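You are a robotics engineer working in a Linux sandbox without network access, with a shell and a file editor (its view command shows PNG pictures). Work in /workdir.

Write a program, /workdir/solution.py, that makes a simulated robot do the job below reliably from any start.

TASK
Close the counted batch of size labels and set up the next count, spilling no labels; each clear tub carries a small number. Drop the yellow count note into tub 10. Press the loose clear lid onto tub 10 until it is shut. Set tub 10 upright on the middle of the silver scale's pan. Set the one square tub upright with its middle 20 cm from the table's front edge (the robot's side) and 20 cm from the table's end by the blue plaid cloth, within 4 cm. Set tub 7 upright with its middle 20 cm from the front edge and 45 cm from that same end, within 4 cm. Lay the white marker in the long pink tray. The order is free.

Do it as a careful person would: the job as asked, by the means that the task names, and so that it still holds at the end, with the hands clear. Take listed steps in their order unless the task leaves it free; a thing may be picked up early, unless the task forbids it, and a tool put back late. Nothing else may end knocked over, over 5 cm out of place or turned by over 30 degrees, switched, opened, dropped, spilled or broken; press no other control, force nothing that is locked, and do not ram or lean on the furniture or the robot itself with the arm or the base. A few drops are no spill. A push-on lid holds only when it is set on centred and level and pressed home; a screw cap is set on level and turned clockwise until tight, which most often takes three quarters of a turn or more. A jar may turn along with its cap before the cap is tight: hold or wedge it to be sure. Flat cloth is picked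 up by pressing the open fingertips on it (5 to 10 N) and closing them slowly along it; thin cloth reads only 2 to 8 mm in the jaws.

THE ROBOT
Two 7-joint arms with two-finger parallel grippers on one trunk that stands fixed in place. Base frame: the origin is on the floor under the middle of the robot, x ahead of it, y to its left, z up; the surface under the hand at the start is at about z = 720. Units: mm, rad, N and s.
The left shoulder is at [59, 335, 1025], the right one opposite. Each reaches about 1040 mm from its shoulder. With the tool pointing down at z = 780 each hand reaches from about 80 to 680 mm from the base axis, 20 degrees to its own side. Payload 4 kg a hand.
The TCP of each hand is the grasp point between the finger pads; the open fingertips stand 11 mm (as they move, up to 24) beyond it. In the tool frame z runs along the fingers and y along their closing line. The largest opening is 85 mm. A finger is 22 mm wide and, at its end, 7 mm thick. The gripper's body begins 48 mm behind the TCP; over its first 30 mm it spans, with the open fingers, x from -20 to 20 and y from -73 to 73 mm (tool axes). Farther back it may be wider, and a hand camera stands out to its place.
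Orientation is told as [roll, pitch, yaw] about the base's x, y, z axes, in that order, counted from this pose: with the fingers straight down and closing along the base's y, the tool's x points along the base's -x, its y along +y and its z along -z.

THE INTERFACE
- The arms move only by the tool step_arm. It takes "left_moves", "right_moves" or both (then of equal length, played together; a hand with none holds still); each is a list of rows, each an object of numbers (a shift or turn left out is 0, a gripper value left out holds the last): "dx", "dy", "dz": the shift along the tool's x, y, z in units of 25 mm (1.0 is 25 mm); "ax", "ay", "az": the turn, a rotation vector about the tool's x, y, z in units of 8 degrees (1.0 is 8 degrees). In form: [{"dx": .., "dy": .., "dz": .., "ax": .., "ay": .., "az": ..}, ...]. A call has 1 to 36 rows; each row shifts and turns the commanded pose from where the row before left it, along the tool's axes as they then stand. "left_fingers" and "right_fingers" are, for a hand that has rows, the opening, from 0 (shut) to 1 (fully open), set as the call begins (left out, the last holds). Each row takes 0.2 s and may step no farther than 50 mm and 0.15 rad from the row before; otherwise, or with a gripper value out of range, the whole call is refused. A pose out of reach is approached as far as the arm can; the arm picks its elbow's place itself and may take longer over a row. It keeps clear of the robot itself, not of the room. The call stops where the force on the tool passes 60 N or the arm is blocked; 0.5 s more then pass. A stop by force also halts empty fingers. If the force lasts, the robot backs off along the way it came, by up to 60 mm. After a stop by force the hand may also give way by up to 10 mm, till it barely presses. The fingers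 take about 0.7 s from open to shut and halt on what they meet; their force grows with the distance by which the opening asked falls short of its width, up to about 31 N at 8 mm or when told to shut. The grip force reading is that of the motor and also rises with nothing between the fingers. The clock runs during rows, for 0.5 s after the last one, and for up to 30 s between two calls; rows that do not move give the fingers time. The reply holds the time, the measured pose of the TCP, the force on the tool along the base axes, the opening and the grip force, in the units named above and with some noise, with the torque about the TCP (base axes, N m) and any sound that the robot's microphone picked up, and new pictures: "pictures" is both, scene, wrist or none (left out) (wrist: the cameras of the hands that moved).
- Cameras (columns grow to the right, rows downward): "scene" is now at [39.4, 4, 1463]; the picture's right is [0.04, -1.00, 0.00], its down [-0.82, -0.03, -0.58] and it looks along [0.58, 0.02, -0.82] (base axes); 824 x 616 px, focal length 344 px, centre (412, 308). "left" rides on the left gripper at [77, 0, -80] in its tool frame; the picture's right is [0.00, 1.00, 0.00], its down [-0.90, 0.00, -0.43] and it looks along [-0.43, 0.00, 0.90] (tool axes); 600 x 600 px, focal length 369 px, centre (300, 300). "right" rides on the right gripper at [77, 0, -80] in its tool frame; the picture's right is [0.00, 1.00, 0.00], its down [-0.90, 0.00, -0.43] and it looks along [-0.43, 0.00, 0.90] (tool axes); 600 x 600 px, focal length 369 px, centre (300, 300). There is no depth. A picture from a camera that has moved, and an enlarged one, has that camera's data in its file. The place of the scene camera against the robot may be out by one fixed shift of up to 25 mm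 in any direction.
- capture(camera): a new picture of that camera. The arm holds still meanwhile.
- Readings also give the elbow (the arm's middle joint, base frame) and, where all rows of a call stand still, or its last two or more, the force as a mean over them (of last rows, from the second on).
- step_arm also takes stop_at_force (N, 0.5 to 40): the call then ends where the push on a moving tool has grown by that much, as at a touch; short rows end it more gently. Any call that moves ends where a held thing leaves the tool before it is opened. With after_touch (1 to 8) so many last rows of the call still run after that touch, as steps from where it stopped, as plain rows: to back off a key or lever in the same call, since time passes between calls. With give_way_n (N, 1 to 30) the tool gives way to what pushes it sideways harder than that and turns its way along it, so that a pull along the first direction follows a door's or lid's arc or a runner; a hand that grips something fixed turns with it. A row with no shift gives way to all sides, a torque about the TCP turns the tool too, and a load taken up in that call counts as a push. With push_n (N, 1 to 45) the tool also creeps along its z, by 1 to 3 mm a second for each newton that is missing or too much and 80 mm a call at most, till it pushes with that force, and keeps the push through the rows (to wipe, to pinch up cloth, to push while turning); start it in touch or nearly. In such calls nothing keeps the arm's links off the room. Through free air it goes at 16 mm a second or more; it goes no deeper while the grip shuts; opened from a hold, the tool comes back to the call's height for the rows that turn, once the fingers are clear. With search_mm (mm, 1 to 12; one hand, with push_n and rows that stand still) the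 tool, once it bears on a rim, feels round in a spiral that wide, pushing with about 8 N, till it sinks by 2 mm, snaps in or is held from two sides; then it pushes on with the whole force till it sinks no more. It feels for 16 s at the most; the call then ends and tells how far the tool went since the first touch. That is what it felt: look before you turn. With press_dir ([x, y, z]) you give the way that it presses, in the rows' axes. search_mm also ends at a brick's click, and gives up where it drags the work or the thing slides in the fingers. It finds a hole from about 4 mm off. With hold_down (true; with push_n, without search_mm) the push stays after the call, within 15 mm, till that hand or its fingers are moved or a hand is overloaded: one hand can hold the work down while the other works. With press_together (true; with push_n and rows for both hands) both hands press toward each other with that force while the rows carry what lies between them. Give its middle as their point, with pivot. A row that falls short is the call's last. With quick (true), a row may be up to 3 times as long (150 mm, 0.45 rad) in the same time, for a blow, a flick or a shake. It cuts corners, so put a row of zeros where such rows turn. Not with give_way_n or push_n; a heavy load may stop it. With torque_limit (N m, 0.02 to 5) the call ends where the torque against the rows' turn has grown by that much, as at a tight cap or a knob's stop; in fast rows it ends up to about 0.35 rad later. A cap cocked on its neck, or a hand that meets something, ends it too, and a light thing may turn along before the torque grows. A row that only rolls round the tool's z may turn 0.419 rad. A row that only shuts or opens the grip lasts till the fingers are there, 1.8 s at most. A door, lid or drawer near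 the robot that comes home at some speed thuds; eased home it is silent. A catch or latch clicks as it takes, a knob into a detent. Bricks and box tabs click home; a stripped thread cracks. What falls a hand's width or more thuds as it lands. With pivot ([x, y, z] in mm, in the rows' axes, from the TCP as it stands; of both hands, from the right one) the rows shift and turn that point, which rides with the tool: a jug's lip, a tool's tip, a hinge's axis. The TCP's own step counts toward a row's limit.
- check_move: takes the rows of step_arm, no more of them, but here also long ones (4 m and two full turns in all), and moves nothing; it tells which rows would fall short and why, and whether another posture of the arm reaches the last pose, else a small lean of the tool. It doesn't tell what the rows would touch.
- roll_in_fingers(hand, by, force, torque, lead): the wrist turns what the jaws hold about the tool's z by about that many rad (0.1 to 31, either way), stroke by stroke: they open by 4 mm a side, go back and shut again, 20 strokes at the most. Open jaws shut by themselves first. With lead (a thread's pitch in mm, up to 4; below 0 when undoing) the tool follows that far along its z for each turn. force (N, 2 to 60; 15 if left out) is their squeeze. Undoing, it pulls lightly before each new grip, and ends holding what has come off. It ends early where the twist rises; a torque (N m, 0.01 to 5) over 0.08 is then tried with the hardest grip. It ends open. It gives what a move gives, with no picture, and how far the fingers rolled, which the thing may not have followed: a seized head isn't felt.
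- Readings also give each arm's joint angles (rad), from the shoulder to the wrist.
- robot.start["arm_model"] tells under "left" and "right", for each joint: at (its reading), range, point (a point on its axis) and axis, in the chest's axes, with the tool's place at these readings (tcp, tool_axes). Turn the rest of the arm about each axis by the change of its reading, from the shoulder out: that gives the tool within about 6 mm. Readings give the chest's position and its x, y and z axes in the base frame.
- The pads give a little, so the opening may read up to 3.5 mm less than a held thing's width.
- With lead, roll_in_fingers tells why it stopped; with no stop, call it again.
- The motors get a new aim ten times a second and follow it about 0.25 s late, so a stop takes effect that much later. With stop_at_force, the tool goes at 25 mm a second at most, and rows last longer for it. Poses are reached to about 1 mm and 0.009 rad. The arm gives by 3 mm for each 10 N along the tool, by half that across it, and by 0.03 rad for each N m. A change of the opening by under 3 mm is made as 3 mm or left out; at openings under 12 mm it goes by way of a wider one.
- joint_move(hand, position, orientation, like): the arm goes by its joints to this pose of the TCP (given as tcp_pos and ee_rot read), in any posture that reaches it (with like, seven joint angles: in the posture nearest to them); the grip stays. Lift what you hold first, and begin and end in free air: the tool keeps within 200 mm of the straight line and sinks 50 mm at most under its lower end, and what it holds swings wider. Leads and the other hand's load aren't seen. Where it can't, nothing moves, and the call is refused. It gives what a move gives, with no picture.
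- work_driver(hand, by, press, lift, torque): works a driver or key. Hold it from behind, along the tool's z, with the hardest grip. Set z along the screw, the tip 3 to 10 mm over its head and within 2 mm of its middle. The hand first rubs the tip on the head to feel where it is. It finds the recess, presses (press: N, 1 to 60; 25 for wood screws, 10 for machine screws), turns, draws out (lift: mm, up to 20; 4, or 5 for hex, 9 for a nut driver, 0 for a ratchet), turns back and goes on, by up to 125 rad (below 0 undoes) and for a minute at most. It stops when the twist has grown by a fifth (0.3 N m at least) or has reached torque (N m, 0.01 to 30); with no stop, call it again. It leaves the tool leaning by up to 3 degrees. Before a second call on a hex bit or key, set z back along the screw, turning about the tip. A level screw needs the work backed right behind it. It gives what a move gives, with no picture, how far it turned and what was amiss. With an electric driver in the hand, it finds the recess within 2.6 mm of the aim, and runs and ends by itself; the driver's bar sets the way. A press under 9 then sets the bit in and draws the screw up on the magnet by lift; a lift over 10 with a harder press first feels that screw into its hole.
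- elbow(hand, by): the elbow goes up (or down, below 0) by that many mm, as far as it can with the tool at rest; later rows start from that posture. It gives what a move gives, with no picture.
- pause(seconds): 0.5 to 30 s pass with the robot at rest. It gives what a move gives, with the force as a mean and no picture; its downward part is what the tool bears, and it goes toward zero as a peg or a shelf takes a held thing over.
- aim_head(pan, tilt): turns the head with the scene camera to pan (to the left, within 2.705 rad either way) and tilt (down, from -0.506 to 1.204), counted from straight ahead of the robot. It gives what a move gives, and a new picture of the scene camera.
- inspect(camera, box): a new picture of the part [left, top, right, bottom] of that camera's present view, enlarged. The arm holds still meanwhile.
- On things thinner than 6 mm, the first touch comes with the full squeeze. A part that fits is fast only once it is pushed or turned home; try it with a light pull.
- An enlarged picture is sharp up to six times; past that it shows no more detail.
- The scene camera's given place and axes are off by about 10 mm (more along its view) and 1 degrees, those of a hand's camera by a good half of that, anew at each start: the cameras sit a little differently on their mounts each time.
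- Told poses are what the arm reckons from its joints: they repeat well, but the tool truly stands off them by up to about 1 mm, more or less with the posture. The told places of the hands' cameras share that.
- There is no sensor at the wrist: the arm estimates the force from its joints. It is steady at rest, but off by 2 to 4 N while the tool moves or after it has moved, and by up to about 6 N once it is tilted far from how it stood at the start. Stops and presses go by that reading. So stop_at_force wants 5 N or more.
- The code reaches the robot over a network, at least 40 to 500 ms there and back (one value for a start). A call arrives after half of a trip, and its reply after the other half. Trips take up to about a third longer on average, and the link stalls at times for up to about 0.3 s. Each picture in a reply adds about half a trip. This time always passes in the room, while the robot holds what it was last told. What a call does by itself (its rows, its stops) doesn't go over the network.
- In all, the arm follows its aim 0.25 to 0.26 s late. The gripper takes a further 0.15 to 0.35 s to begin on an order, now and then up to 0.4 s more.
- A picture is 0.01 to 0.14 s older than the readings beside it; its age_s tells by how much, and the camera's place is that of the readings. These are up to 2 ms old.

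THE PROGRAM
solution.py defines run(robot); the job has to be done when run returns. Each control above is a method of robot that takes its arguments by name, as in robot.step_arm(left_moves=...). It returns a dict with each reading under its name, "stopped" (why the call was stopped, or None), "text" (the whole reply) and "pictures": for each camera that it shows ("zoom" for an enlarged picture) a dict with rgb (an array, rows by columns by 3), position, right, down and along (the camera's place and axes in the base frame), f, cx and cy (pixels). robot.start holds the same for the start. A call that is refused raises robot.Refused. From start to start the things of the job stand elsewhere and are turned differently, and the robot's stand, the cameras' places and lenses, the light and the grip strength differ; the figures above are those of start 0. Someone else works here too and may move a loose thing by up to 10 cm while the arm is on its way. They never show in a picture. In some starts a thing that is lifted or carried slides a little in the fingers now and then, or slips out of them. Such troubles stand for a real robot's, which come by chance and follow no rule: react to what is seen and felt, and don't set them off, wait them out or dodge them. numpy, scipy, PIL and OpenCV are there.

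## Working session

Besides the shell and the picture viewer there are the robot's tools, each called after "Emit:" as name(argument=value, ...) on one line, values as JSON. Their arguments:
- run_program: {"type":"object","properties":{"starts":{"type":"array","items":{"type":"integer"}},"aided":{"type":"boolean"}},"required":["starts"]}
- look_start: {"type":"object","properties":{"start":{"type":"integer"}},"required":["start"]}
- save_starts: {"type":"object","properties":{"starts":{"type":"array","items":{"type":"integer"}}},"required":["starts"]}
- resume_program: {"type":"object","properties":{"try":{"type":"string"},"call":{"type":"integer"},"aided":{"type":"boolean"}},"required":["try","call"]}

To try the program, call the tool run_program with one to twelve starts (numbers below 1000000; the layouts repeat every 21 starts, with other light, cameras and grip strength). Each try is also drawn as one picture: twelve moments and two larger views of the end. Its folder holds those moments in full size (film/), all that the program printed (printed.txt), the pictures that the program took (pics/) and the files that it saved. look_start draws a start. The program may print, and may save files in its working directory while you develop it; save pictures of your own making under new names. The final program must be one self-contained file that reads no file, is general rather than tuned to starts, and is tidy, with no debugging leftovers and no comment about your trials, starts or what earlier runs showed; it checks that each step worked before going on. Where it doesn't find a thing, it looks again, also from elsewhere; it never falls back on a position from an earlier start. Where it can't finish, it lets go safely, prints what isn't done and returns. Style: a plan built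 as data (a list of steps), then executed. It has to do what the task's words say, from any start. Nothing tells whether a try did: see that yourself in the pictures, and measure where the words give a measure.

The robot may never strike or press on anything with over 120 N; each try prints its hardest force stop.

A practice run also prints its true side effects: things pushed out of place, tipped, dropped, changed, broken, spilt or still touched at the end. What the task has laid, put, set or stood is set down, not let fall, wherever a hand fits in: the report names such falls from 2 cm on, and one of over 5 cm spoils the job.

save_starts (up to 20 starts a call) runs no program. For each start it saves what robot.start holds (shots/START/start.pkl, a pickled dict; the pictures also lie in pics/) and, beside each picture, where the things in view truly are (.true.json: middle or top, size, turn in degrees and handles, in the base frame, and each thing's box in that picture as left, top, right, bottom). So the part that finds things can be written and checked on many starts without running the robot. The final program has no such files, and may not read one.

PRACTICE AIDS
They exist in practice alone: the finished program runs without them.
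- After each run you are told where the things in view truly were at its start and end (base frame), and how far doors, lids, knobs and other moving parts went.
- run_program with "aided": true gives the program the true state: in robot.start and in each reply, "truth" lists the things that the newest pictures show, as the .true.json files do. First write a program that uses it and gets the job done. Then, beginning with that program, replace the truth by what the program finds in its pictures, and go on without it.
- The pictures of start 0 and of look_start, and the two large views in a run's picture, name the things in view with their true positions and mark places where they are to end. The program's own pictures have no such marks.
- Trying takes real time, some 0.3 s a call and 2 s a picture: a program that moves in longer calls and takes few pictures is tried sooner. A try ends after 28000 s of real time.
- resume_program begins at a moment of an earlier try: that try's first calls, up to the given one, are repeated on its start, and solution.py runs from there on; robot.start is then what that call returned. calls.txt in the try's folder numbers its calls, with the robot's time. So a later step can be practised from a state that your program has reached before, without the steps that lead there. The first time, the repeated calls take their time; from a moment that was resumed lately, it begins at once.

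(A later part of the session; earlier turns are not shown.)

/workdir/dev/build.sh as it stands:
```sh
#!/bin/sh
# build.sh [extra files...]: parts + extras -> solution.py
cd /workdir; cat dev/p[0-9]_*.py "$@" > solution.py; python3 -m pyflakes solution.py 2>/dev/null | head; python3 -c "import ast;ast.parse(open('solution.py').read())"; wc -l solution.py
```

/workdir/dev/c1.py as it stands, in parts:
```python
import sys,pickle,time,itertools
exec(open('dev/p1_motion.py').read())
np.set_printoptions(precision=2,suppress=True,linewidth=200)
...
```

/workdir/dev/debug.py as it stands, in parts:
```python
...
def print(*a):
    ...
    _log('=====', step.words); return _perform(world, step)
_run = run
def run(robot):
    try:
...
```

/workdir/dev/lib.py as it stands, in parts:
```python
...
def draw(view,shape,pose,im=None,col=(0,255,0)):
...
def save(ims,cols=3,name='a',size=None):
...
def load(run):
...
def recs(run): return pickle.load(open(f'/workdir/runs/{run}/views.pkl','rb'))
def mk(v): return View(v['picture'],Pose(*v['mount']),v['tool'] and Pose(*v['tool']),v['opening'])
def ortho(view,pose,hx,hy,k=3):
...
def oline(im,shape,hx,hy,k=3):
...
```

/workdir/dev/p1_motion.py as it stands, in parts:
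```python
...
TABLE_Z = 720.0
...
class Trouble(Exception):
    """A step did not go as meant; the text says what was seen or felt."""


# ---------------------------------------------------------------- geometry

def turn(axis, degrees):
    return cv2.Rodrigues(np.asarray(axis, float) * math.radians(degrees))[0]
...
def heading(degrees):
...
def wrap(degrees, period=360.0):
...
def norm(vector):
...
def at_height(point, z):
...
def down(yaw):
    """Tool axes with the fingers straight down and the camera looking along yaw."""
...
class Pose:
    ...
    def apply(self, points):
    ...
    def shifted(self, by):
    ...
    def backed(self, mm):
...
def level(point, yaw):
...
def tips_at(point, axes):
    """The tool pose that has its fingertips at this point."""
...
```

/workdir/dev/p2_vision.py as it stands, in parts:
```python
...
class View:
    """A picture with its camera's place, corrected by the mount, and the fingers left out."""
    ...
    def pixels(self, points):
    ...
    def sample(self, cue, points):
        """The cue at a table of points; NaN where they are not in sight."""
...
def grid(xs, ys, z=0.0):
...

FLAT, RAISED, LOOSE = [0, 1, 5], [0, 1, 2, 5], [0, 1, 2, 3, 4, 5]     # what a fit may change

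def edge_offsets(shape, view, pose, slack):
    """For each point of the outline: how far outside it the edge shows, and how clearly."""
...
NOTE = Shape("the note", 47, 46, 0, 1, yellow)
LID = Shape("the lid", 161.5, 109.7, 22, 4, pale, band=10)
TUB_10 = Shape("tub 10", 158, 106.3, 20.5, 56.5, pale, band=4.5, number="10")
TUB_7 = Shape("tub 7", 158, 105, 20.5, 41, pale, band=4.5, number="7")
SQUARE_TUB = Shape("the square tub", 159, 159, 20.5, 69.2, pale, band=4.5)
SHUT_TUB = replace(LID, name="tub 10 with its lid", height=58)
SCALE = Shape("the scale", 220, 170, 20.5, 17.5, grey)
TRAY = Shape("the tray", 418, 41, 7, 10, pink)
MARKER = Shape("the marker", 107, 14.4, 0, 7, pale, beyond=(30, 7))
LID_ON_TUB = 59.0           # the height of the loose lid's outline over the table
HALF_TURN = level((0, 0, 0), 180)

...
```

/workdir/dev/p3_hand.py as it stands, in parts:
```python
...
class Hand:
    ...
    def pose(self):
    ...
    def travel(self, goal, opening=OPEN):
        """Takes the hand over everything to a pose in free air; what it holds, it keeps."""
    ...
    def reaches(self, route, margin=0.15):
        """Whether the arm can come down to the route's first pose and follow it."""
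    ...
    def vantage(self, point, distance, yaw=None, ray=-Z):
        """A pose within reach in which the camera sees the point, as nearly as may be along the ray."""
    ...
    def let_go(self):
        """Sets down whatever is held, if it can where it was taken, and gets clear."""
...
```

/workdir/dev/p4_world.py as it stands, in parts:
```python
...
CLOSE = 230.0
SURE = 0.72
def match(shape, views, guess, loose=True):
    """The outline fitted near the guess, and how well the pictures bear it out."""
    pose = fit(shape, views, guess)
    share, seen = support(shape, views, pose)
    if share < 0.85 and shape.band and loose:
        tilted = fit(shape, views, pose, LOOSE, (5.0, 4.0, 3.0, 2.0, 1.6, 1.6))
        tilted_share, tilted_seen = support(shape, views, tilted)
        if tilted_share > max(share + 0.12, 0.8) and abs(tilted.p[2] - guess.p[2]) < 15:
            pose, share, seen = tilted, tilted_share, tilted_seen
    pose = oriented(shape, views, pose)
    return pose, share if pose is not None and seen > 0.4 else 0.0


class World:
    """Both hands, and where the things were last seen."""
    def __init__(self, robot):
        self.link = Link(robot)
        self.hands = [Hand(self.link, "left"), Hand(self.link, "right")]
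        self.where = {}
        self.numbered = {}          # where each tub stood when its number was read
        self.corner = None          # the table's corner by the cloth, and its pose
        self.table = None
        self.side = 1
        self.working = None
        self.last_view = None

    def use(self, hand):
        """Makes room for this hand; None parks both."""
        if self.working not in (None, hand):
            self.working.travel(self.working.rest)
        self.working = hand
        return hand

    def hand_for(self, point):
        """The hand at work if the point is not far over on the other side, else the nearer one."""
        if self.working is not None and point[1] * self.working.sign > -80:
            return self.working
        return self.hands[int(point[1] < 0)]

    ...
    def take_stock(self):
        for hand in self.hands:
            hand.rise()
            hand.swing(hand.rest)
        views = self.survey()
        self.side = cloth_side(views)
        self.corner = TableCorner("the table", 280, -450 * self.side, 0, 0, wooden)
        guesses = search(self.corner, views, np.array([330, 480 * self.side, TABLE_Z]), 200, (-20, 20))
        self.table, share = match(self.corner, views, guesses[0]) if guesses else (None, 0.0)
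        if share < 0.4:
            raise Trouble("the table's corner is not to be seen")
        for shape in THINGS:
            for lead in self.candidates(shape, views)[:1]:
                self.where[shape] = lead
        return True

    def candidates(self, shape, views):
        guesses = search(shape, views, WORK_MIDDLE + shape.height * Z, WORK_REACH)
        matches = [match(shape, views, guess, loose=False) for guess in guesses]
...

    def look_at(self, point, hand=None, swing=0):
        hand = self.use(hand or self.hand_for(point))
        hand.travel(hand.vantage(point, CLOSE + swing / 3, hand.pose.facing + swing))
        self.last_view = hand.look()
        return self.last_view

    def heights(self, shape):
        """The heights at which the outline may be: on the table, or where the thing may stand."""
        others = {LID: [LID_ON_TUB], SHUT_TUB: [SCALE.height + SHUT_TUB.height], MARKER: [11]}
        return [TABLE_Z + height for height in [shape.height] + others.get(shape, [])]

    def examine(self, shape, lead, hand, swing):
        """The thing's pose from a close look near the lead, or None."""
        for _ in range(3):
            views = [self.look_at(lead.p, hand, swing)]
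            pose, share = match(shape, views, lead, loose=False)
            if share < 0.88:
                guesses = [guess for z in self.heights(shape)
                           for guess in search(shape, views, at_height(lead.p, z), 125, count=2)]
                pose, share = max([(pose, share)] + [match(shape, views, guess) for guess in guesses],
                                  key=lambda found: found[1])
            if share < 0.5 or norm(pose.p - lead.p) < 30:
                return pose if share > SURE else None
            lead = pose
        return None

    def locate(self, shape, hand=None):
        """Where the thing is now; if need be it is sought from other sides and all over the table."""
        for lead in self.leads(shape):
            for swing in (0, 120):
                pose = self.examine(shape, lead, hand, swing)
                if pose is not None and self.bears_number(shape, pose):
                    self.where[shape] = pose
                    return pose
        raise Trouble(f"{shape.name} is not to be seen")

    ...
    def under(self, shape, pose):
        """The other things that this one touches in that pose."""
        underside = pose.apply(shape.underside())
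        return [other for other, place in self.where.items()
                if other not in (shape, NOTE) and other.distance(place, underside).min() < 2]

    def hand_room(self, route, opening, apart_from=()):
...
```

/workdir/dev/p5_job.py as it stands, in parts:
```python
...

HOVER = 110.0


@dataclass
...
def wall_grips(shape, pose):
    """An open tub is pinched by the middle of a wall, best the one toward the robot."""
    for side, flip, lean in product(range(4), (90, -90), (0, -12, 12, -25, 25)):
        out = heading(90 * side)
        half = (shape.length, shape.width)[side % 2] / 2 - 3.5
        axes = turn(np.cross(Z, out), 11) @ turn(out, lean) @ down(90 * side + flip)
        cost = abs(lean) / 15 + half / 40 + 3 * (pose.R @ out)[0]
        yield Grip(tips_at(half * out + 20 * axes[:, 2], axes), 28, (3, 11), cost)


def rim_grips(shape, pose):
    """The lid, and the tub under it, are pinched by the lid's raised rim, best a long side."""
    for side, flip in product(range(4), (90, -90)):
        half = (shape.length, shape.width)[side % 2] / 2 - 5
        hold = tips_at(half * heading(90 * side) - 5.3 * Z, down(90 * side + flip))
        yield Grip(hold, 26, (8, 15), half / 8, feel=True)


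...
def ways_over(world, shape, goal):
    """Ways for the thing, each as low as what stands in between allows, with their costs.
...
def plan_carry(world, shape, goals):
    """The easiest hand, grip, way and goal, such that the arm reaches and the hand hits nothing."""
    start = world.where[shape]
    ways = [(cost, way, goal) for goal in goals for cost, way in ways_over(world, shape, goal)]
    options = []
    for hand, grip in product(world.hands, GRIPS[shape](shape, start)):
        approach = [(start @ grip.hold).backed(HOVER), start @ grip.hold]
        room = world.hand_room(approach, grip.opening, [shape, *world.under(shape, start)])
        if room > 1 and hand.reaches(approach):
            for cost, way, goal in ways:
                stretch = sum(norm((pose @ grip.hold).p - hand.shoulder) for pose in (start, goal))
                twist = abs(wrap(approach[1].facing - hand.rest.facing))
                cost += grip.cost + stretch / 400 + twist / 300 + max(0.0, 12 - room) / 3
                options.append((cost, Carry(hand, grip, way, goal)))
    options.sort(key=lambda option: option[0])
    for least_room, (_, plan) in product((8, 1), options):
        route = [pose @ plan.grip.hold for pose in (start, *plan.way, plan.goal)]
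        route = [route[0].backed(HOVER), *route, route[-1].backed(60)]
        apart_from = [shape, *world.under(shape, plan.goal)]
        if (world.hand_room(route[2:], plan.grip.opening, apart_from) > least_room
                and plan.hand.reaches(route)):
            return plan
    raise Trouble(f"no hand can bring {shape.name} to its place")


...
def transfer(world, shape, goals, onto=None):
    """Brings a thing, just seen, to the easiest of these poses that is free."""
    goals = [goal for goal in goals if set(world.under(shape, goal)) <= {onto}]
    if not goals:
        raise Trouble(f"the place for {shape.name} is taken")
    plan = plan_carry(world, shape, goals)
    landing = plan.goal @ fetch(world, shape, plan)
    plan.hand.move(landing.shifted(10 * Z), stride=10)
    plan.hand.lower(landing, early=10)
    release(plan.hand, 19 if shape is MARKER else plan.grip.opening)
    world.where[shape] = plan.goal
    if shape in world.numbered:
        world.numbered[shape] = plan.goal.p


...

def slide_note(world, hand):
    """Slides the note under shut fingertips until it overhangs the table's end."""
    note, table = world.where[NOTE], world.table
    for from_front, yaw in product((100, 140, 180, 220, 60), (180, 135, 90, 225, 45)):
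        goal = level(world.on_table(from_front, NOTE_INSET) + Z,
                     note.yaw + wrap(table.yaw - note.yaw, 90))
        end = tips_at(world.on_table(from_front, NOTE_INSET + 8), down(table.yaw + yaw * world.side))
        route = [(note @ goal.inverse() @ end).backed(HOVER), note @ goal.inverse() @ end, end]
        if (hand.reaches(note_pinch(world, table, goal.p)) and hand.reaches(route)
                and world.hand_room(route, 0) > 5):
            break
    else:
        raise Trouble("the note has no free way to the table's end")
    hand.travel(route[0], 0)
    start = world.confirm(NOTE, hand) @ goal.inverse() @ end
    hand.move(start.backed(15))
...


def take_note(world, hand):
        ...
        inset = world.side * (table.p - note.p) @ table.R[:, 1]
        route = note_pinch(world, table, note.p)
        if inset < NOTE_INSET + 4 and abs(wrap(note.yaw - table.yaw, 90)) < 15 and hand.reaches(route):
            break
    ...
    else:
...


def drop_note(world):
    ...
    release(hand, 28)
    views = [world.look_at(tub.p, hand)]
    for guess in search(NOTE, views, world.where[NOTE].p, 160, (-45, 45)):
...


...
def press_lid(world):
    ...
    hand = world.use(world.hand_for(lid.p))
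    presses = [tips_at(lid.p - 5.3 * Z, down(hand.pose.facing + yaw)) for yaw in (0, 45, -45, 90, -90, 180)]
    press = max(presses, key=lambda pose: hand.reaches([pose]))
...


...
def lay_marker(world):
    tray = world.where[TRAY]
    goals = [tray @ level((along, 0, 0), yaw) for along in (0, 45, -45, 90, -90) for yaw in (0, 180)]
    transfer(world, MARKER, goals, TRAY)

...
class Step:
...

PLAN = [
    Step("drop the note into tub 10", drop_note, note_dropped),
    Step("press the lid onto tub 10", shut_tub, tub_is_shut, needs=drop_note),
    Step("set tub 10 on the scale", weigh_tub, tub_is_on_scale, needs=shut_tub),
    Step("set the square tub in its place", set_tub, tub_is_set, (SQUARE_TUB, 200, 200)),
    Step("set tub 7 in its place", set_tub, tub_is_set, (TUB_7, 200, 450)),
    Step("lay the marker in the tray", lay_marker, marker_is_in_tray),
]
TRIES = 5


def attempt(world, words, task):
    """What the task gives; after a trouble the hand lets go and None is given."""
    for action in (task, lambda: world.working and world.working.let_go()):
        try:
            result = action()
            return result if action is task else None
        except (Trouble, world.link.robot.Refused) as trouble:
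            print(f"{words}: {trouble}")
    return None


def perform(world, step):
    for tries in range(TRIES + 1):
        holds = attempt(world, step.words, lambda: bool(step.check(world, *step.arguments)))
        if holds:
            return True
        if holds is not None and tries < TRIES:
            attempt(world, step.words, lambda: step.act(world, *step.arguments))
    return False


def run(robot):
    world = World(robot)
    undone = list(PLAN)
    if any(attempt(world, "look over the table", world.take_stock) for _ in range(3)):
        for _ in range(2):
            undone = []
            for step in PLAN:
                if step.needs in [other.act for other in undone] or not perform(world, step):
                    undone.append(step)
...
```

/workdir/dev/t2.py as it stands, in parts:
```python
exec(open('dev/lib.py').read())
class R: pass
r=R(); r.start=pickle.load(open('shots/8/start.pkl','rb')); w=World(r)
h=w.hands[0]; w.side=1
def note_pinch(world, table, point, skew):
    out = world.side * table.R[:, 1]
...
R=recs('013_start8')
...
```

```bash
cd /workdir && sed -i 's/TRAY = Shape("the tray", 418, 41, 7, 10, pink)/TRAY = Shape("the tray", 420, 43, 7, 7.5, pink, beyond=(0, 3.5))/' dev/p2_vision.py && cat > dev/v3.py <<'EOF'
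exec(open('dev/lib.py').read())
M=pickle.load(open('dev/mounts.pkl','rb'))
def mnt(x): return Pose(np.array(x[:3]),cv2.Rodrigues(np.radians(x[3:6]))[0])
st=0
log=pickle.load(open(f'runs/012_start{st}/log.pkl','rb'))
V=[View(l[2],mnt(M[st,l[1]]),Pose(l[3],l[4])) for l in log]
V=[v for v,l in zip(V,log) if l[1]=='right']
# plane sweep
xs=np.arange(1000,540,-2.);ys=np.arange(-60,-620,-2.)
best=None
zs=np.arange(720,900,4.)
C=[]
for z in zs:
    P=grid(xs,ys,z); I=[v.sample(bright,P) for v in V]
    I=[i-cv2.GaussianBlur(np.nan_to_num(i,nan=4.5),(0,0),5) for i in I]
    I=np.array(I); n=np.isfinite(I).sum(0); m=np.nanmean(I,0)
    num=np.nan_to_num(np.nansum(I,0)**2-np.nansum(I**2,0))/np.maximum(n-1,1); den=np.nansum(I**2,0)
    C.append(cv2.GaussianBlur(num.astype('f4'),(0,0),3)/(cv2.GaussianBlur(den.astype('f4'),(0,0),3)+1e-5))
C=np.array(C); H=zs[C.argmax(0)]-720; Q=C.max(0)
im=cv2.applyColorMap((H*255/180).astype('u1'),cv2.COLORMAP_JET)[...,::-1].copy(); im[Q<.3]=0
v=min(V,key=lambda v:norm((v.camera.p-[700,-300,0])[:2])); print(v.camera.p)
o=cv2.remap(v.rgb,v.pixels(grid(xs,ys,740)).astype('f4'),None,1).astype('u1')
save([cv2.resize(o,None,fx=2,fy=2),cv2.resize(im,None,fx=2,fy=2,interpolation=0)],2)
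for x in range(590,800,15): 
    i=int((1000-x)/2); print(x,[int(H[i,int((-60-y)/2)]) if Q[i,int((-60-y)/2)]>.3 else -1 for y in range(-200,-480,-25)])
EOF
python3 dev/v3.py 2>/dev/null
```

```text
[ 630.27  -95.7  1014.19]
590 [12, 12, 8, 0, 80, 44, 12, 0, 4, 0, 0, 4]
605 [0, 0, 8, 0, 60, 48, 12, 20, 20, 20, 16, 8]
620 [0, 0, 4, 8, 8, 40, 0, 4, 12, 12, 8, 8]
635 [-1, 0, 0, 8, 8, 20, 12, 0, 36, 60, 24, 84]
650 [168, 128, 0, 12, 12, 0, 0, 0, -1, 32, 88, 92]
665 [176, 164, 0, 12, 16, 0, 52, -1, -1, -1, 76, 64]
680 [172, 164, 0, 32, 108, 80, 44, 32, -1, -1, 44, 64]
695 [176, 160, 164, 144, 108, 32, -1, 28, 8, -1, -1, 36]
710 [152, 16, 0, 140, 84, 12, 12, -1, 4, -1, -1, -1]
725 [0, 160, 4, 8, 4, 68, 12, -1, -1, -1, -1, -1]
740 [88, 12, 8, 8, 4, 60, -1, -1, -1, -1, -1, -1]
755 [80, 12, 8, 4, -1, -1, -1, -1, -1, -1, -1, -1]
770 [16, 12, 8, 124, 92, 40, -1, -1, -1, -1, -1, -1]
785 [16, 12, -1, 64, 84, -1, 32, -1, -1, -1, -1, -1]
```

View /workdir/my/a.png

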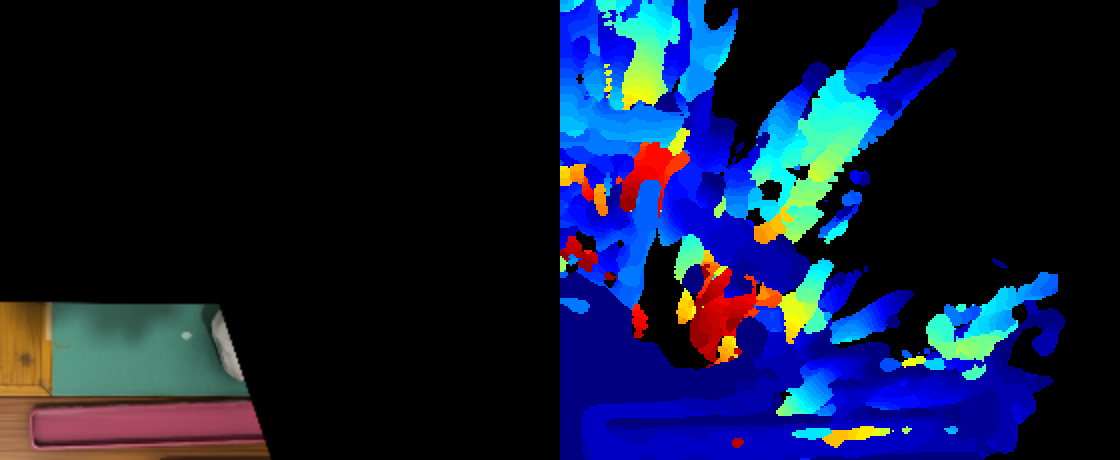

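```bash
cd /workdir && python3 - <<'EOF'
def sub(f,a,b,n=1):
    s=open(f).read(); assert s.count(a)>=1,(f,a); open(f,'w').write(s.replace(a,b) if n==0 else s.replace(a,b,n))
p1,p2,p3,p4,p5=[f'dev/{x}.py' for x in ('p1_motion','p2_vision','p3_hand','p4_world','p5_job')]
sub(p1,'''    """A step did not go as meant; the text says what was seen or felt."""
''','''    """A step did not go as meant; the text says what was seen or felt."""


class Blocked(Trouble):
    """A trouble that trying again at once would not mend."""
''')
sub(p2,"FLAT, RAISED, LOOSE = [0, 1, 5], [0, 1, 2, 5], [0, 1, 2, 3, 4, 5]     # what a fit may change","FLAT, LOOSE = [0, 1, 5], [0, 1, 2, 3, 4, 5]     # the shifts and turns that a fit may change")
sub(p2,"HALF_TURN = level","MARKER_IN_TRAY = 11.0\nHALF_TURN = level")
sub(p4,'''    if share < 0.85 and shape.band and loose:''','''    if share < (0.85 if shape is LID else SURE) and shape.band and loose:''')
sub(p4,'''    def look_at(self, point, hand=None, swing=0):
        hand = self.use(hand or self.hand_for(point))
        hand.travel(hand.vantage(point, CLOSE + swing / 3, hand.pose.facing + swing))
''','''    def look_at(self, shape, pose, hand=None, swing=0):
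        """A close view from above, with the hand swung round that far; the tray lies across it."""
        hand = self.use(hand or self.hand_for(pose.p))
        yaw = hand.pose.facing + swing
        if shape is TRAY:
            yaw += wrap(pose.yaw + 90 - yaw, 180)
        hand.travel(hand.vantage(pose.p, max(CLOSE, 0.8 * shape.length) + swing / 3, yaw))
''')
sub(p4,"self.look_at(lead.p, hand, swing)","self.look_at(shape, lead, hand, swing)")
sub(p4,"MARKER: [11]}","MARKER: [MARKER_IN_TRAY]}")
sub(p4,'''        others = {LID: [LID_ON_TUB], SHUT_TUB: [SCALE.height + SHUT_TUB.height], MARKER''','''        others = {LID: [LID_ON_TUB], SHUT_TUB: [SCALE.height + SHUT_TUB.height],
                  MARKER''')
sub(p4,'raise Trouble(f"{shape.name} is not to be seen")','raise Blocked(f"{shape.name} is not to be seen")')
sub(p4,"if other not in (shape, NOTE) and other","if other is not shape and other")
sub(p5,"half * out + 20 * axes[:, 2]","half * out + 18 * axes[:, 2]")
sub(p5,'''        half = (shape.length, shape.width)[side % 2] / 2 - 3.5
''','''        half = (shape.length, shape.width)[side % 2] / 2 - 3
''')
sub(p5,"half * heading(90 * side) - 5.3 * Z","half * heading(90 * side) - LID_WELL * Z")
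sub(p5,"tips_at(lid.p - 5.3 * Z,","tips_at(lid.p - LID_WELL * Z,")
sub(p5,"HOVER = 110.0\n","HOVER = 110.0\nLID_WELL = 3.3              # the lid's sunken middle lies this far under its outline\n")
sub(p5,'''    ways = [(cost, way, goal) for goal in goals for cost, way in ways_over(world, shape, goal)]
''','''    ways = [(cost + rank / 3, way, goal) for rank, goal in enumerate(goals)
            for cost, way in ways_over(world, shape, goal)]
''')
sub(p5,'raise Trouble(f"no hand can bring','raise Blocked(f"no hand can bring')
sub(p5,'raise Trouble(f"the place for','raise Blocked(f"the place for')
sub(p5,'raise Trouble("the note has no free way','raise Blocked("the note has no free way')
s=open(p5).read()
a=s.index('def note_pinch'); b=s.index('def slide_note')
s=s[:a]+'''def note_pinch(world, hand, table, point):
    """The way in to pinch the note where it overhangs the table's end; None if out of reach."""
    out = world.side * table.R[:, 1]
    for skew in (0, 8, 16):
        axes = turn(Z, skew * world.side) @ turn(np.cross(Z, out), 62) @ down(table.yaw + 180)
        beyond = 3 + skew / 5 - (point - table.p) @ out
        pinch = tips_at(at_height(point + beyond * out, TABLE_Z + 2), axes)
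        route = [pinch.backed(40).shifted(70 * Z), pinch.backed(40), pinch]
        if hand.reaches(route):
            return route
    return None


'''+s[b:]
s=s.replace('''        if (hand.reaches(note_pinch(world, table, goal.p)) and hand.reaches(route)
                and world.hand_room(route, 0) > 5):''','''        if (world.hand_room(route, 0) > 5 and hand.reaches(route)
                and note_pinch(world, hand, table, goal.p)):''')
s=s.replace("route = note_pinch(world, table, note.p)","route = note_pinch(world, hand, table, note.p)")
s=s.replace("abs(wrap(note.yaw - table.yaw, 90)) < 15 and hand.reaches(route):","abs(wrap(note.yaw - table.yaw, 90)) < 15 and route:")
s=s.replace("world.look_at(tub.p, hand)","world.look_at(TUB_10, tub, hand)")
s=s.replace('''    goals = [tray @ level((along, 0, 0), yaw) for along in (0, 45, -45, 90, -90) for yaw in (0, 180)]
''','''    places = [level((along, 0, MARKER_IN_TRAY - TRAY.height), yaw)
              for along in (0, 40, -40, 80, -80) for yaw in (0, 180)]
    goals = [tray @ place @ level((-MARKER.beyond[0] / 2, 0, 0), 0) for place in places]
''')
a=s.index('PLAN = [')
s=s[:a]+'''PLAN = [
    Step("drop the note into tub 10", drop_note, note_dropped),
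    Step("press the lid onto tub 10", shut_tub, tub_is_shut, needs=drop_note),
    Step("lay the marker in the tray", lay_marker, marker_is_in_tray),
    Step("set tub 10 on the scale", weigh_tub, tub_is_on_scale, needs=shut_tub),
    Step("set the square tub in its place", set_tub, tub_is_set, (SQUARE_TUB, 200, 200)),
    Step("set tub 7 in its place", set_tub, tub_is_set, (TUB_7, 200, 450)),
]
TRIES = 4                   # at one step, before the next is taken up
ROUNDS = 3                  # through the plan; the last one finds nothing left to do


def recover(world, words, trouble):
    print(f"{words}: {trouble}")
    try:
        if world.working is not None:
            world.working.let_go()
    except world.troubles as further:
        print(f"{words}: {further}")


def perform(world, step):
    """Looks whether the step's aim holds and acts till it does; tells whether it holds."""
    for tries_left in range(TRIES, -1, -1):
        try:
            if step.check(world, *step.arguments):
                return True
            if tries_left:
                world.acts += 1
                step.act(world, *step.arguments)
        except world.troubles as trouble:
            recover(world, step.words, trouble)
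            if isinstance(trouble, Blocked):
                break
    return False


def work_through(world):
    """Goes through the plan until a round needs no act; gives the steps that are not done."""
    for _ in range(ROUNDS):
        undone, acts_before = [], world.acts
        for step in PLAN:
            if step.needs in [other.act for other in undone] or not perform(world, step):
                undone.append(step)
        if world.acts == acts_before:
            break
    return undone


def run(robot):
    world = World(robot)
    stock = Step("look over the table", World.take_stock, World.has_stock)
    undone = work_through(world) if perform(world, stock) else PLAN
    perform(world, Step("take the hands away", World.park, World.is_parked))
    for step in undone:
        print(f"Not done: {step.words}.")
    if not undone:
        print("All steps are done.")
'''
open(p5,'w').write(s)
sub(p4,'''        self.last_view = None

    def use(self, hand):
        """Makes room for this hand; None parks both."""
''','''        self.last_view = None
        self.acts = 0
        self.troubles = (Trouble, robot.Refused)

    def use(self, hand):
        """Makes room for this hand."""
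''')
sub(p4,'''    def hand_for(self''','''    def park(self):
        self.use(None)

    def is_parked(self):
        return self.working is None

    def hand_for(self''')
sub(p4,'''        self.table, share = match(self.corner, views, guesses[0]) if guesses else (None, 0.0)
        if share < 0.4:
            raise Trouble("the table's corner is not to be seen")
''','''        self.table, share = match(self.corner, views, guesses[0]) if guesses else (None, 0.0)
        if share < 0.4:
            raise Trouble("the table's corner is not to be seen")
''')
sub(p4,'''                self.where[shape] = lead
        return True
''','''                self.where[shape] = lead

    def has_stock(self):
        return bool(self.where)
''')
s=open('dev/debug.py').read()
s=s.replace("_run = run\n","TRIES=3; ROUNDS=2\n_run = run\n")
open('dev/debug.py','w').write(s)
EOF
sed -i 's/^class R: pass/class R: Refused=KeyError/' dev/t1.py dev/t2.py
dev/build.sh dev/debug.py
```

```text
1430 solution.py
```

Emit:
run_program(starts=[8], aided=true)

```text
start 8: the program ran to its end; ended at 502 s after 292 calls; force stops 0; side effects: none; picture: runs/014_start8/film.png
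truly, at the start (base frame, mm): count note middle [590.0, 310.0, 721.0], its own corners [[561.0, 323.0, 722.0], [576.0, 281.0, 722.0], [619.0, 297.0, 720.0], [604.0, 338.0, 720.0]], 100% lying open; number 10 tub middle [487.0, 70.0, 749.0], turned 99.0 degrees; kitchen scale pan top [538.0, -250.0, 738.0], turned -90.0 degrees; marker pen middle [784.0, 58.0, 727.0], turned -37.0 degrees; pen tray top [675.0, -185.0, 724.0], turned -90.0 degrees; number 7 tub middle [878.0, -34.0, 742.0], turned -101.0 degrees; square number 8 tub middle [800.0, 256.0, 756.0], turned -90.0 degrees; tub lid middle [550.0, -70.0, 723.0], turned -90.0 degrees; kitchen scale middle [520.0, -250.0, 729.0], turned -90.0 degrees; kitchen scale tare button middle [434.0, -305.0, 739.0], slid to -0.0 (shut 0.0, open 2.0); long pink tray middle [675.0, -185.0, 725.0], turned -90.0 degrees; xxxl size label middle [742.0, 232.0, 728.0], its own corners [[749.0, 244.0, 730.0], [736.0, 243.0, 725.0], [735.0, 220.0, 726.0], [748.0, 220.0, 733.0]], 100% lying open; count slip middle [676.0, -3.0, 724.0], its own corners [[665.0, 5.0, 725.0], [670.0, -16.0, 725.0], [688.0, -12.0, 725.0], [683.0, 10.0, 725.0]], 100% lying open; xxxl size label middle [750.0, 264.0, 729.0], its own corners [[759.0, 274.0, 730.0], [745.0, 277.0, 729.0], [741.0, 253.0, 728.0], [754.0, 251.0, 730.0]], 100% lying open; xxxl size label middle [748.0, 293.0, 727.0], its own corners [[753.0, 306.0, 725.0], [739.0, 304.0, 725.0], [742.0, 280.0, 727.0], [756.0, 282.0, 728.0]], 100% lying open; xxxl size label middle [748.0, 224.0, 729.0], its own corners [[744.0, 237.0, 727.0], [757.0, 235.0, 731.0], [753.0, 211.0, 731.0], [740.0, 213.0, 728.0]], 100% lying open
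truly, at the end (base frame, mm): number 10 tub middle [486.0, 75.0, 749.0], turned 98.0 degrees; kitchen scale pan top [538.0, -250.0, 738.0], turned -90.0 degrees; marker pen middle [677.0, -187.0, 731.0], turned 0.0 degrees; pen tray top [676.0, -185.0, 724.0], turned -90.0 degrees; number 7 tub middle [878.0, -34.0, 742.0], turned -101.0 degrees; square number 8 tub middle [582.0, 346.0, 756.0], turned -90.0 degrees; xxxl size label middle [541.0, 378.0, 730.0], its own corners [[545.0, 364.0, 731.0], [555.0, 374.0, 732.0], [538.0, 391.0, 728.0], [528.0, 381.0, 728.0]], 100% lying open; kitchen scale tare button middle [434.0, -305.0, 739.0], slid to -0.0 (shut 0.0, open 2.0); xxxl size label middle [570.0, 401.0, 729.0], its own corners [[558.0, 408.0, 729.0], [559.0, 394.0, 730.0], [582.0, 394.0, 728.0], [582.0, 408.0, 727.0]], 100% lying open; xxxl size label middle [590.0, 397.0, 730.0], its own corners [[601.0, 404.0, 729.0], [589.0, 410.0, 725.0], [579.0, 388.0, 730.0], [591.0, 383.0, 734.0]], 100% lying open; xxxl size label middle [576.0, 375.0, 730.0], its own corners [[562.0, 378.0, 731.0], [572.0, 388.0, 731.0], [590.0, 372.0, 730.0], [580.0, 362.0, 729.0]], 100% lying open; xxxl size label middle [553.0, 348.0, 732.0], its own corners [[540.0, 346.0, 733.0], [548.0, 335.0, 734.0], [567.0, 349.0, 730.0], [559.0, 360.0, 731.0]], 100% lying open; xxxl size label middle [567.0, 361.0, 729.0], its own corners [[569.0, 374.0, 729.0], [557.0, 369.0, 731.0], [565.0, 347.0, 728.0], [578.0, 352.0, 726.0]], 100% lying open; xxxl size label middle [526.0, 321.0, 727.0], its own corners [[532.0, 333.0, 728.0], [519.0, 333.0, 725.0], [520.0, 309.0, 725.0], [533.0, 310.0, 731.0]], 100% lying open; xxxl size label middle [598.0, 360.0, 730.0], its own corners [[591.0,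 372.0, 730.0], [584.0, 359.0, 727.0], [605.0, 348.0, 731.0], [612.0, 360.0, 732.0]], 100% lying open; xxxl size label middle [571.0, 325.0, 730.0], its own corners [[571.0, 339.0, 729.0], [583.0, 331.0, 728.0], [571.0, 311.0, 731.0], [559.0, 319.0, 731.0]], 100% lying open
truly, parts that move: kitchen scale tare button slides from 0 (shut) to 2 (open) mm: -0 at the start, -0 to -0 on the way, -0 at the end
[111] press the lid onto tub 10: the right hand did not get where it was sent
[131] press the lid onto tub 10: tub 10 is no longer where it was
[152] press the lid onto tub 10: tub 10 is no longer where it was
[215] set tub 7 in its place: the place for tub 7 is taken
[230] press the lid onto tub 10: tub 10 is no longer where it was
[251] press the lid onto tub 10: tub 10 is no longer where it was
[272] press the lid onto tub 10: tub 10 is no longer where it was
[290] set tub 7 in its place: the place for tub 7 is taken
[292] Not done: press the lid onto tub 10.
[292] Not done: set tub 10 on the scale.
[292] Not done: set tub 7 in its place.
calls 292 cpu 27
```

```bash
cd /workdir && awk '/===== drop/{f=1} f{print} /^\[132\]/{exit}' runs/014_start8/log.txt | cut -c1-190
```

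```text
[27] ===== drop the note into tub 10
[28] t80 joint r 0  [ 400.2 -520.2 1039.4] [  0.  -0. -90.] w 85.2 F [0.5, -1.5, 0.5] 
[29] t82 joint l 0  [496.  122.  908.9] [-0. 15. 80.] w 85.2 F [0.0, 1.8, -0.1] 
[30]    fit tub 10 [486.2  69.5 776.5] yaw 9.4 tilt 0.0 s 0.96 v 1.00 ERR [-0.8 -0.5] 0.4 truez 749.0 tilt 0
[31] t86 joint l 0  [318.7  67.  931.5] [-20. -23.  38.] w 85.2 F [1.0, 1.2, 0.6] 
[33]    number 10
[34] t92 joint l 0  [630.3 343.  899.8] [ 0. 15. 40.] w 85.2 F [0.5, 0.5, 0.1] 
[35] t93 step_ l 2  [630.4 343.1 853.6] [-0. 15. 40.] w 85.2 F [-0.3, 2.1, 0.3] 
[36]    fit the note [589.9 309.2 721. ] yaw 19.4 tilt 0.0 s 1.00 v 1.00 ERR [-0.1 -0.8] 19.4 truez 721.0 tilt None
[37] t94 step_ l 3  [640.  351.3 900.3] [-0. 15. 40.] w 85.2 F [0.4, 1.3, 0.4] 
[38] t104 joint l 0  [592.9 301.7 900.2] [   0.    0. -161.] w 85.2 F [0.7, 1.0, 1.0] 
[39] t106 step_ l 1 {'left_fingers': 0.0} [592.9 301.7 900.2] [   0.    0. -161.] w 0.0 F [0.7, 1.0, 0.6] 
[40] t106 step_ l 2  [591.9 302.  854. ] [  -0.   -0. -160.] w 0.0 F [0.2, 0.8, 1.0] 
[41]    fit the note [589.3 308.8 721. ] yaw 19.2 tilt 0.0 s 1.00 v 1.00 ERR [-0.7 -1.2] 19.2 truez 721.0 tilt None
[42] t108 step_ l 3  [592.  300.5 759.1] [  -0.   -0. -161.] w 0.0 F [1.1, 1.9, 1.2] 
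[43] t109 step_ l 1 {'stop_at_force': 8} [591.8 301.5 750.7] [   0.    0. -161.] w 0.0 F [1.1, 0.7, 0.4] 
[44] t110 step_ l 5 {'stop_at_force': 5} [592.8 301.6 745.1] [   0.    0. -161.] w 0.0 F [-0.9, 0.3, 0.8] ["stopped in row 4 (left hand): the force on the tool changed by as much as was aske
[45] t114 step_ l 18 {'push_n': 4} [481.2 533.  744.7] [  0.   0. 180.] w 0.0 F [1.6, -0.2, 5.7] 
[46] t116 step_ l 3  [480.7 532.9 773.1] [  0.  -0. 180.] w 0.0 F [-0.3, 1.6, 0.9] 
[47] t117 step_ l 4  [480.8 532.7 900.6] [  0.  -0. 180.] w 0.0 F [0.3, 1.9, 0.6] 
[48] t119 joint l 0  [427.2 540.8 900. ] [  -0.   15. -180.] w 0.0 F [1.1, 0.9, 0.9] 
[49] t121 step_ l 1 {'left_fingers': 1.0} [427.4 541.  900.3] [  -0.   15. -180.] w 85.2 F [1.1, 0.9, 0.8] 
[50] t122 step_ l 2  [428.2 541.2 853.3] [  0.  15. 180.] w 85.2 F [1.3, 1.4, 0.4] 
[51]    fit the note [479.9 539.4 721. ] yaw -0.2 tilt 0.0 s 0.72 v 1.00 ERR [-1.1 -2.6] -0.2 truez 721.0 tilt None
[51]    fit the note [479.3 538.9 721. ] yaw -89.8 tilt 0.0 s 0.75 v 1.00 ERR [-1.7 -3.1] 0.2 truez 721.0 tilt None
[51]    fit the note [505.3 645.1 721. ] yaw -89.8 tilt 0.0 s 0.36 v 1.00 
[52] t123 step_ l 3  [415.2 540.9 900.7] [  0.  15. 180.] w 85.2 F [1.4, 1.5, 0.2] 
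[53] t128 joint l 0  [471.2 609.2 899.7] [  62.   -0. -172.] w 85.2 F [1.3, 3.4, -0.2] 
[54] t129 step_ l 1 {'left_fingers': 0.35} [470.9 609.4 900.2] [  62.   -0. -172.] w 29.5 F [1.3, 3.4, -0.9] 
[55] t130 step_ l 1  [472.  610.1 882. ] [  62.    0. -172.] w 29.5 F [-0.2, 2.5, 0.1] 
[56] t131 step_ l 4  [471.9 609.5 752.5] [  62.    0. -172.] w 29.5 F [0.1, 4.3, 0.8] 
[57] t133 step_ l 5 {'stop_at_force': 8} [475.7 573.8 733. ] [  62.   -0. -172.] w 29.5 F [0.1, 2.8, -0.8] 
[58] t135 step_ l 1 {'left_fingers': 0.0} [475.7 573.9 733.3] [  62.   -0. -172.] w 1.6 F [0.3, 2.8, -0.3] 
[59] t136 step_ l 1  [475.7 573.9 733.2] [  62.   -0. -172.] w 1.6 F [0.3, 2.8, -0.1] 
[60] t136 step_ l 2  [476.9 575.5 748.4] [  62.    0. -172.] w 1.6 F [-0.9, 2.5, -1.1] 
[61] t138 step_ l 6  [476.1 474.  792.8] [  62.    0. -172.] w 1.6 F [-0.5, 2.9, 0.3] 
[62] t141 step_ l 10  [479.9 409.4 850.6] [ -0.  -0. 180.] w 1.6 F [0.1, 0.7, 1.5] 
[63] t144 step_ l 14  [486.6  68.8 875.2] [  -0.   -0. -171.] w 1.6 F [0.3, 0.8, 0.2] 
[64]    fit tub 10 [485.8  68.8 776.5] yaw 9.4 tilt 0.0 s 0.95 v 0.81 ERR [-1.2 -1.2] 0.4 truez 749.0 tilt 0
[65] t148 step_ l 6 {'stop_at_force': 8} [486.2  68.5 798.7] [   0.    0. -170.] w 1.6 F [0.4, 1.8, 1.0] 
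[66] t149 step_ l 1 {'left_fingers': 0.33} [486.1  69.6 798.9] [   0.    0. -170.] w 28.3 F [1.0, 2.5, 0.8] 
[67] t150 step_ l 1  [486.   69.6 798.8] [   0.    0. -170.] w 28.3 F [0.9, 2.4, 0.8] 
[68] t151 step_ l 4  [487.   68.6 829.8] [   0.    0. -170.] w 28.3 F [1.2, 0.6, 0.5] 
[69] t153 step_ l 3  [486.1  69.1 899.5] [   0.    0. -170.] w 28.3 F [0.6, 1.4, 0.5] 
[70] t155 joint l 0  [432.1  69.6 909.5] [  0.  15. 180.] w 28.3 F [-0.2, 1.6, 0.8] 
[71] t156 step_ l 1 {'left_fingers': 1.0} [432.2  69.6 909.6] [  0.  15. 180.] w 85.2 F [-0.1, 1.8, 0.8] 
[72]    fit the note [402.6  24.  721. ] yaw 2.1 tilt 0.0 s 0.33 v 1.00 
[72]    fit the note [604.5   7.2 721. ] yaw -5.0 tilt 0.0 s 0.25 v 1.00 
[72]    fit the note [481.4  90.6 721. ] yaw 7.6 tilt 0.0 s 0.36 v 1.00 
[72]    fit the note [647.3 -14.4 721. ] yaw 29.1 tilt 0.0 s 0.36 v 0.31 
[72] ===== press the lid onto tub 10
[73] t159 joint l 0  [496.6 -70.5 899.8] [  0.  15. 180.] w 85.2 F [0.6, 1.2, 0.2] 
[74] t160 step_ l 2  [497.5 -69.4 856.9] [  0.  15. 180.] w 85.2 F [0.9, 1.7, 0.9] 
[75]    fit the lid [549.3 -70.2 724. ] yaw 0.1 tilt 0.0 s 1.00 v 1.00 ERR [-0.7 -0.2] 0.1 truez 723.0 tilt 0
[76] t161 step_ l 3  [486.2 -69.7 901. ] [  0.  15. 180.] w 85.2 F [0.2, 1.7, -0.5] 
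[77] t163 joint l 0  [432.5  70.  909.8] [  0.  15. 180.] w 85.2 F [1.6, 1.3, -0.4] 
[78]    fit tub 10 [486.1  69.6 776.5] yaw 9.6 tilt 0.0 s 0.96 v 1.00 ERR [-0.9 -0.4] 0.6 truez 749.0 tilt 0
[79] t173 joint l 0  [ 400.5  519.6 1040.3] [-0. -0. 90.] w 85.2 F [1.0, 2.0, 1.2] 
[80] t182 joint r 0  [ 549.1 -119.7  900.4] [   0.   -0. -180.] w 85.2 F [0.1, -0.3, 1.1] 
[81] t183 step_ r 1 {'right_fingers': 0.31} [ 549.1 -119.9  900.3] [   0.   -0. -180.] w 25.9 F [0.2, 0.6, 1.2] 
[82] t184 step_ r 2  [ 550.1 -119.6  855. ] [   0.   -0. -180.] w 25.9 F [0.7, -0.2, 2.2] 
[83]    fit the lid [550.4 -69.8 724. ] yaw 0.0 tilt 0.0 s 1.00 v 0.88 ERR [0.4 0.2] 0.0 truez 723.0 tilt 0
[84] t186 step_ r 3  [ 550.9 -120.1  779.5] [ -0.   0. 180.] w 25.9 F [0.1, -0.2, 1.7] 
[85] t187 step_ r 3 {'stop_at_force': 8} [ 549.2 -119.9  750.7] [   0.    0. -180.] w 25.9 F [1.2, 0.5, 1.2] 
[86] t189 step_ r 5 {'stop_at_force': 5} [ 551.2 -119.3  745.3] [   0.    0. -180.] w 25.9 F [-1.9, -1.0, 1.3] ["stopped in row 5 (right hand): the force on the tool changed by as much as wa
[87] t190 step_ r 1  [ 551.1 -119.4  745.3] [   0.    0. -180.] w 25.9 F [-1.6, -0.9, 1.1] 
[88] t191 step_ r 1 {'right_fingers': 0.0} [ 550.9 -119.7  745.7] [   0.    0. -180.] w 12.0 F [0.0, 0.9, -0.6] 
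[89] t192 step_ r 1  [ 550.9 -119.7  745.6] [   0.    0. -180.] w 12.0 F [0.5, 1.2, 0.4] 
[90] t194 step_ r 9  [ 551.  -119.8  817.7] [   0.   -0. -180.] w 12.0 F [-0.6, 0.3, -0.5] 
[91] t197 step_ r 12  [493.9  21.  815.2] [   0.    0. -170.] w 12.0 F [-1.1, 0.0, 0.5] 
[92] t198 step_ r 3  [521.4   2.8 845.2] [   0.    0. -170.] w 12.0 F [-0.8, -1.3, -0.4] 
[93]    fit tub 10 [487.1  70.2 776.5] yaw 9.5 tilt 0.0 s 1.00 v 0.59 ERR [0.1 0.2] 0.5 truez 749.0 tilt 0
[93]    fit the lid [512.3  50.4 823.9] yaw 10.1 tilt 0.1 s 0.97 v 0.40 ERR [0.3 0.4] 0.1 truez 822.0 tilt 0
[94] t200 step_ r 6  [495.6  22.9 810.2] [   0.    0. -171.] w 12.0 F [0.0, -0.5, 1.8] 
[95] t202 step_ r 4 {'stop_at_force': 5} [496.   22.1 802.3] [  -0.    0. -171.] w 12.0 F [0.0, 0.7, 0.9] 
[96] t203 step_ r 1 {'right_fingers': 0.28} [496.   22.  802.1] [  -0.    0. -171.] w 24.4 F [-0.1, 0.7, 0.9] 
[97] t204 step_ r 1  [496.1  22.  802.2] [  -0.    0. -171.] w 24.4 F [-0.1, 0.7, 1.0] 
[98] t205 step_ r 4  [496.3  22.7 832.8] [  -0.    0. -171.] w 24.4 F [-0.4, 0.3, 0.1] 
[99] t206 step_ r 3  [495.8  22.3 899.9] [  -0.    0. -171.] w 24.0 F [-1.2, 0.0, -0.4] 
[100] t209 joint r 0  [433.5  69.7 911.8] [   0.   15. -180.] w 24.0 F [-0.3, -0.8, 0.7] 
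[101] t210 step_ r 1 {'right_fingers': 1.0} [433.7  69.7 911.9] [   0.   15. -180.] w 85.2 F [-0.3, -0.8, 0.6] 
[102]    fit the lid [488.   69.6 779. ] yaw 9.0 tilt 0.0 s 0.96 v 1.00 ERR [ 1.  -0.4] 0.0 truez 778.0 tilt 0
[103] t212 step_ r 1 {'right_fingers': 0.0} [433.7  69.7 911.8] [   0.   15. -180.] w 0.0 F [-0.2, -0.8, 0.6] 
[104] t214 step_ r 3  [487.9  70.1 910.3] [  -0.    0. -180.] w 0.0 F [-1.1, 0.3, 2.1] 
[105]    fit the lid [487.9  69.6 779. ] yaw 9.0 tilt 0.0 s 0.97 v 0.83 ERR [ 0.9 -0.4] 0.0 truez 778.0 tilt 0
[106] t215 step_ r 3  [487.7  69.4 814.1] [  -0.    0. -180.] w 0.0 F [-1.4, 0.3, 1.3] 
[107] t216 step_ r 1 {'stop_at_force': 8} [487.7  69.9 806.7] [  -0.    0. -180.] w 0.0 F [1.0, 0.9, 1.5] 
[108] t217 step_ r 6 {'stop_at_force': 5} [488.   69.6 799.9] [  -0.    0. -180.] w 0.0 F [0.5, -0.1, 1.8] ["stopped in row 5 (right hand): the force on the tool changed by as much as was as
[109] t219 step_ r 5 {'push_n': 15} [488.8  70.6 799.4] [  0.   0. 180.] w 0.0 F [-1.3, -2.4, 15.2] 
[110] t220 step_ r 5 {'push_n': 30} [489.1  71.1 798. ] [ -0.   0. 180.] w 0.0 F [-4.3, -4.4, 29.0] ['heard: snap']
[111] t222 step_ r 3  [487.7  68.9 809.3] [  0.  -0. 180.] w 0.0 F [-1.4, 0.5, -0.2] 
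[111] PRINT press the lid onto tub 10: the right hand did not get where it was sent
[112] t223 step_ r 1 {'right_fingers': 0.14} [487.8  69.  809.3] [  0.  -0. 180.] w 12.0 F [-1.3, 0.6, -0.1] 
[113] t224 step_ r 1  [487.8  69.  809.4] [  0.  -0. 180.] w 12.0 F [-1.4, 0.6, -0.1] 
[114] t225 step_ r 3  [488.   69.8 900.1] [  0.  -0. 180.] w 12.0 F [0.4, -0.6, -0.3] 
[115] t226 step_ r 1 {'right_fingers': 1.0} [488.   69.9 899.7] [  0.  -0. 180.] w 85.2 F [0.4, -0.6, -0.3] 
[116] t228 step_ r 3  [434.9  68.3 912.4] [  0.  15. 180.] w 85.2 F [0.3, 0.1, -0.5] 
[117]    fit the lid [488.1  70.3 779. ] yaw 9.2 tilt 0.0 s 0.96 v 1.00 ERR [0.1 0.3] 0.2 truez 777.0 tilt 0
[118] t238 joint r 0  [ 400.  -520.5 1039.4] [  0.   0. -90.] w 85.2 F [-0.8, 1.0, 1.2] 
[119] t242 joint l 0  [480.1 119.3 910.2] [0. 0. 9.] w 85.2 F [0.5, 2.6, 0.1] 
[120] t244 step_ l 1 {'left_fingers': 0.31} [480.2 119.4 910.1] [0. 0. 9.] w 25.6 F [0.5, 2.6, 0.2] 
[121]    fit the lid [487.7  70.6 779. ] yaw 8.3 tilt 0.0 s 0.80 v 0.88 ERR [-0.3  0.6] -0.7 truez 777.0 tilt 0
[122] t245 step_ l 3  [480.6 120.1 834.8] [0. 0. 9.] w 25.6 F [-0.2, 1.3, 0.1] 
[123] t246 step_ l 3 {'stop_at_force': 8} [480.2 120.  805.8] [0. 0. 8.] w 25.9 F [0.2, 1.2, 0.3] 
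[124] t248 step_ l 5 {'stop_at_force': 5} [480.8 119.3 798.9] [0. 0. 8.] w 25.9 F [0.2, 1.7, 1.2] ["stopped in row 5 (left hand): the force on the tool changed by as much as was asked; the c
[125] t249 step_ l 1  [481.  120.3 798.9] [ 0. -0.  8.] w 25.9 F [0.9, 1.6, 0.0] 
[126] t250 step_ l 1 {'left_fingers': 0.0} [479.9 120.1 799.8] [ 0. -0.  8.] w 12.0 F [-0.1, 0.9, 1.7] 
[127] t251 step_ l 1  [479.9 120.1 799.8] [ 0. -0.  8.] w 12.0 F [0.0, 1.0, 1.8] 
[128] t252 step_ l 3  [481.4 119.8 817. ] [ 0. -0.  8.] w 12.0 F [-0.9, 2.1, -0.3] 
[129] t253 step_ l 1  [479.5 119.4 816.5] [ 0. -0.  9.] w 12.0 F [1.3, 0.2, -0.8] 
[130] t254 step_ l 3  [452.7 138.2 843.5] [ 0. -0. 10.] w 12.0 F [0.3, -0.3, -1.1] 
[131]    fit tub 10 [490.6  68.9 776.5] yaw 10.0 tilt 0.0 s 0.45 v 0.51 
[131]    fit the lid [460.6  91.7 823.5] yaw 11.9 tilt 0.1 s 0.92 v 0.32 ERR [0.6 1.7] 1.9 truez 821.0 tilt 0
[131] PRINT press the lid onto tub 10: tub 10 is no longer where it was
[132] t256 step_ l 3 {'stop_at_force': 8} [480.2 119.8 843.9] [0. 0. 8.] w 12.0 F [0.5, 1.6, -0.1] 
```

```bash
cd /workdir && cat > dev/t2.py <<'EOF'
exec(open('dev/lib.py').read())
B={v['n']:v for v in recs('014_start8')}
w=mk(B[51]); f=B[51]['fits'][0]; P=Pose(f[1],f[2])
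a=oline(ortho(w,P,40,40,6),NOTE,40,40,6)
y=w.sample(yellow,P.apply(grid(np.arange(40,-40,-1/6),np.arange(40,-40,-1/6))))
print(edge_offsets(NOTE,w,P,3.0)[0].round(1))
w2=mk(B[72]); w3=mk(B[93])
f=B[93]['fits']; im=draw(w3,TUB_10,Pose(f[0][1],f[0][2])); im=draw(w3,LID,Pose(f[1][1],f[1][2]),im,(255,0,0))
save([a,np.clip(y*100,0,255).astype('u1'),cv2.resize(w2.rgb.astype('u1'),(480,480)),cv2.resize(im,(480,480))],4)
EOF
python3 dev/t2.py
```

```text
[ 0.   0.   0.   0.   0.   0.  -1.2 -1.2 -1.4  0.   0.   0.2  0.  -0.2  0.   0.   0.   0.  -0.6 -0.4  0.   0.2  0.   0.   0.   0.   0.  -1.4 -1.4 -1.6 -1.6 -1.6 -1.6 -1.8 -1.8 -2. ]
```

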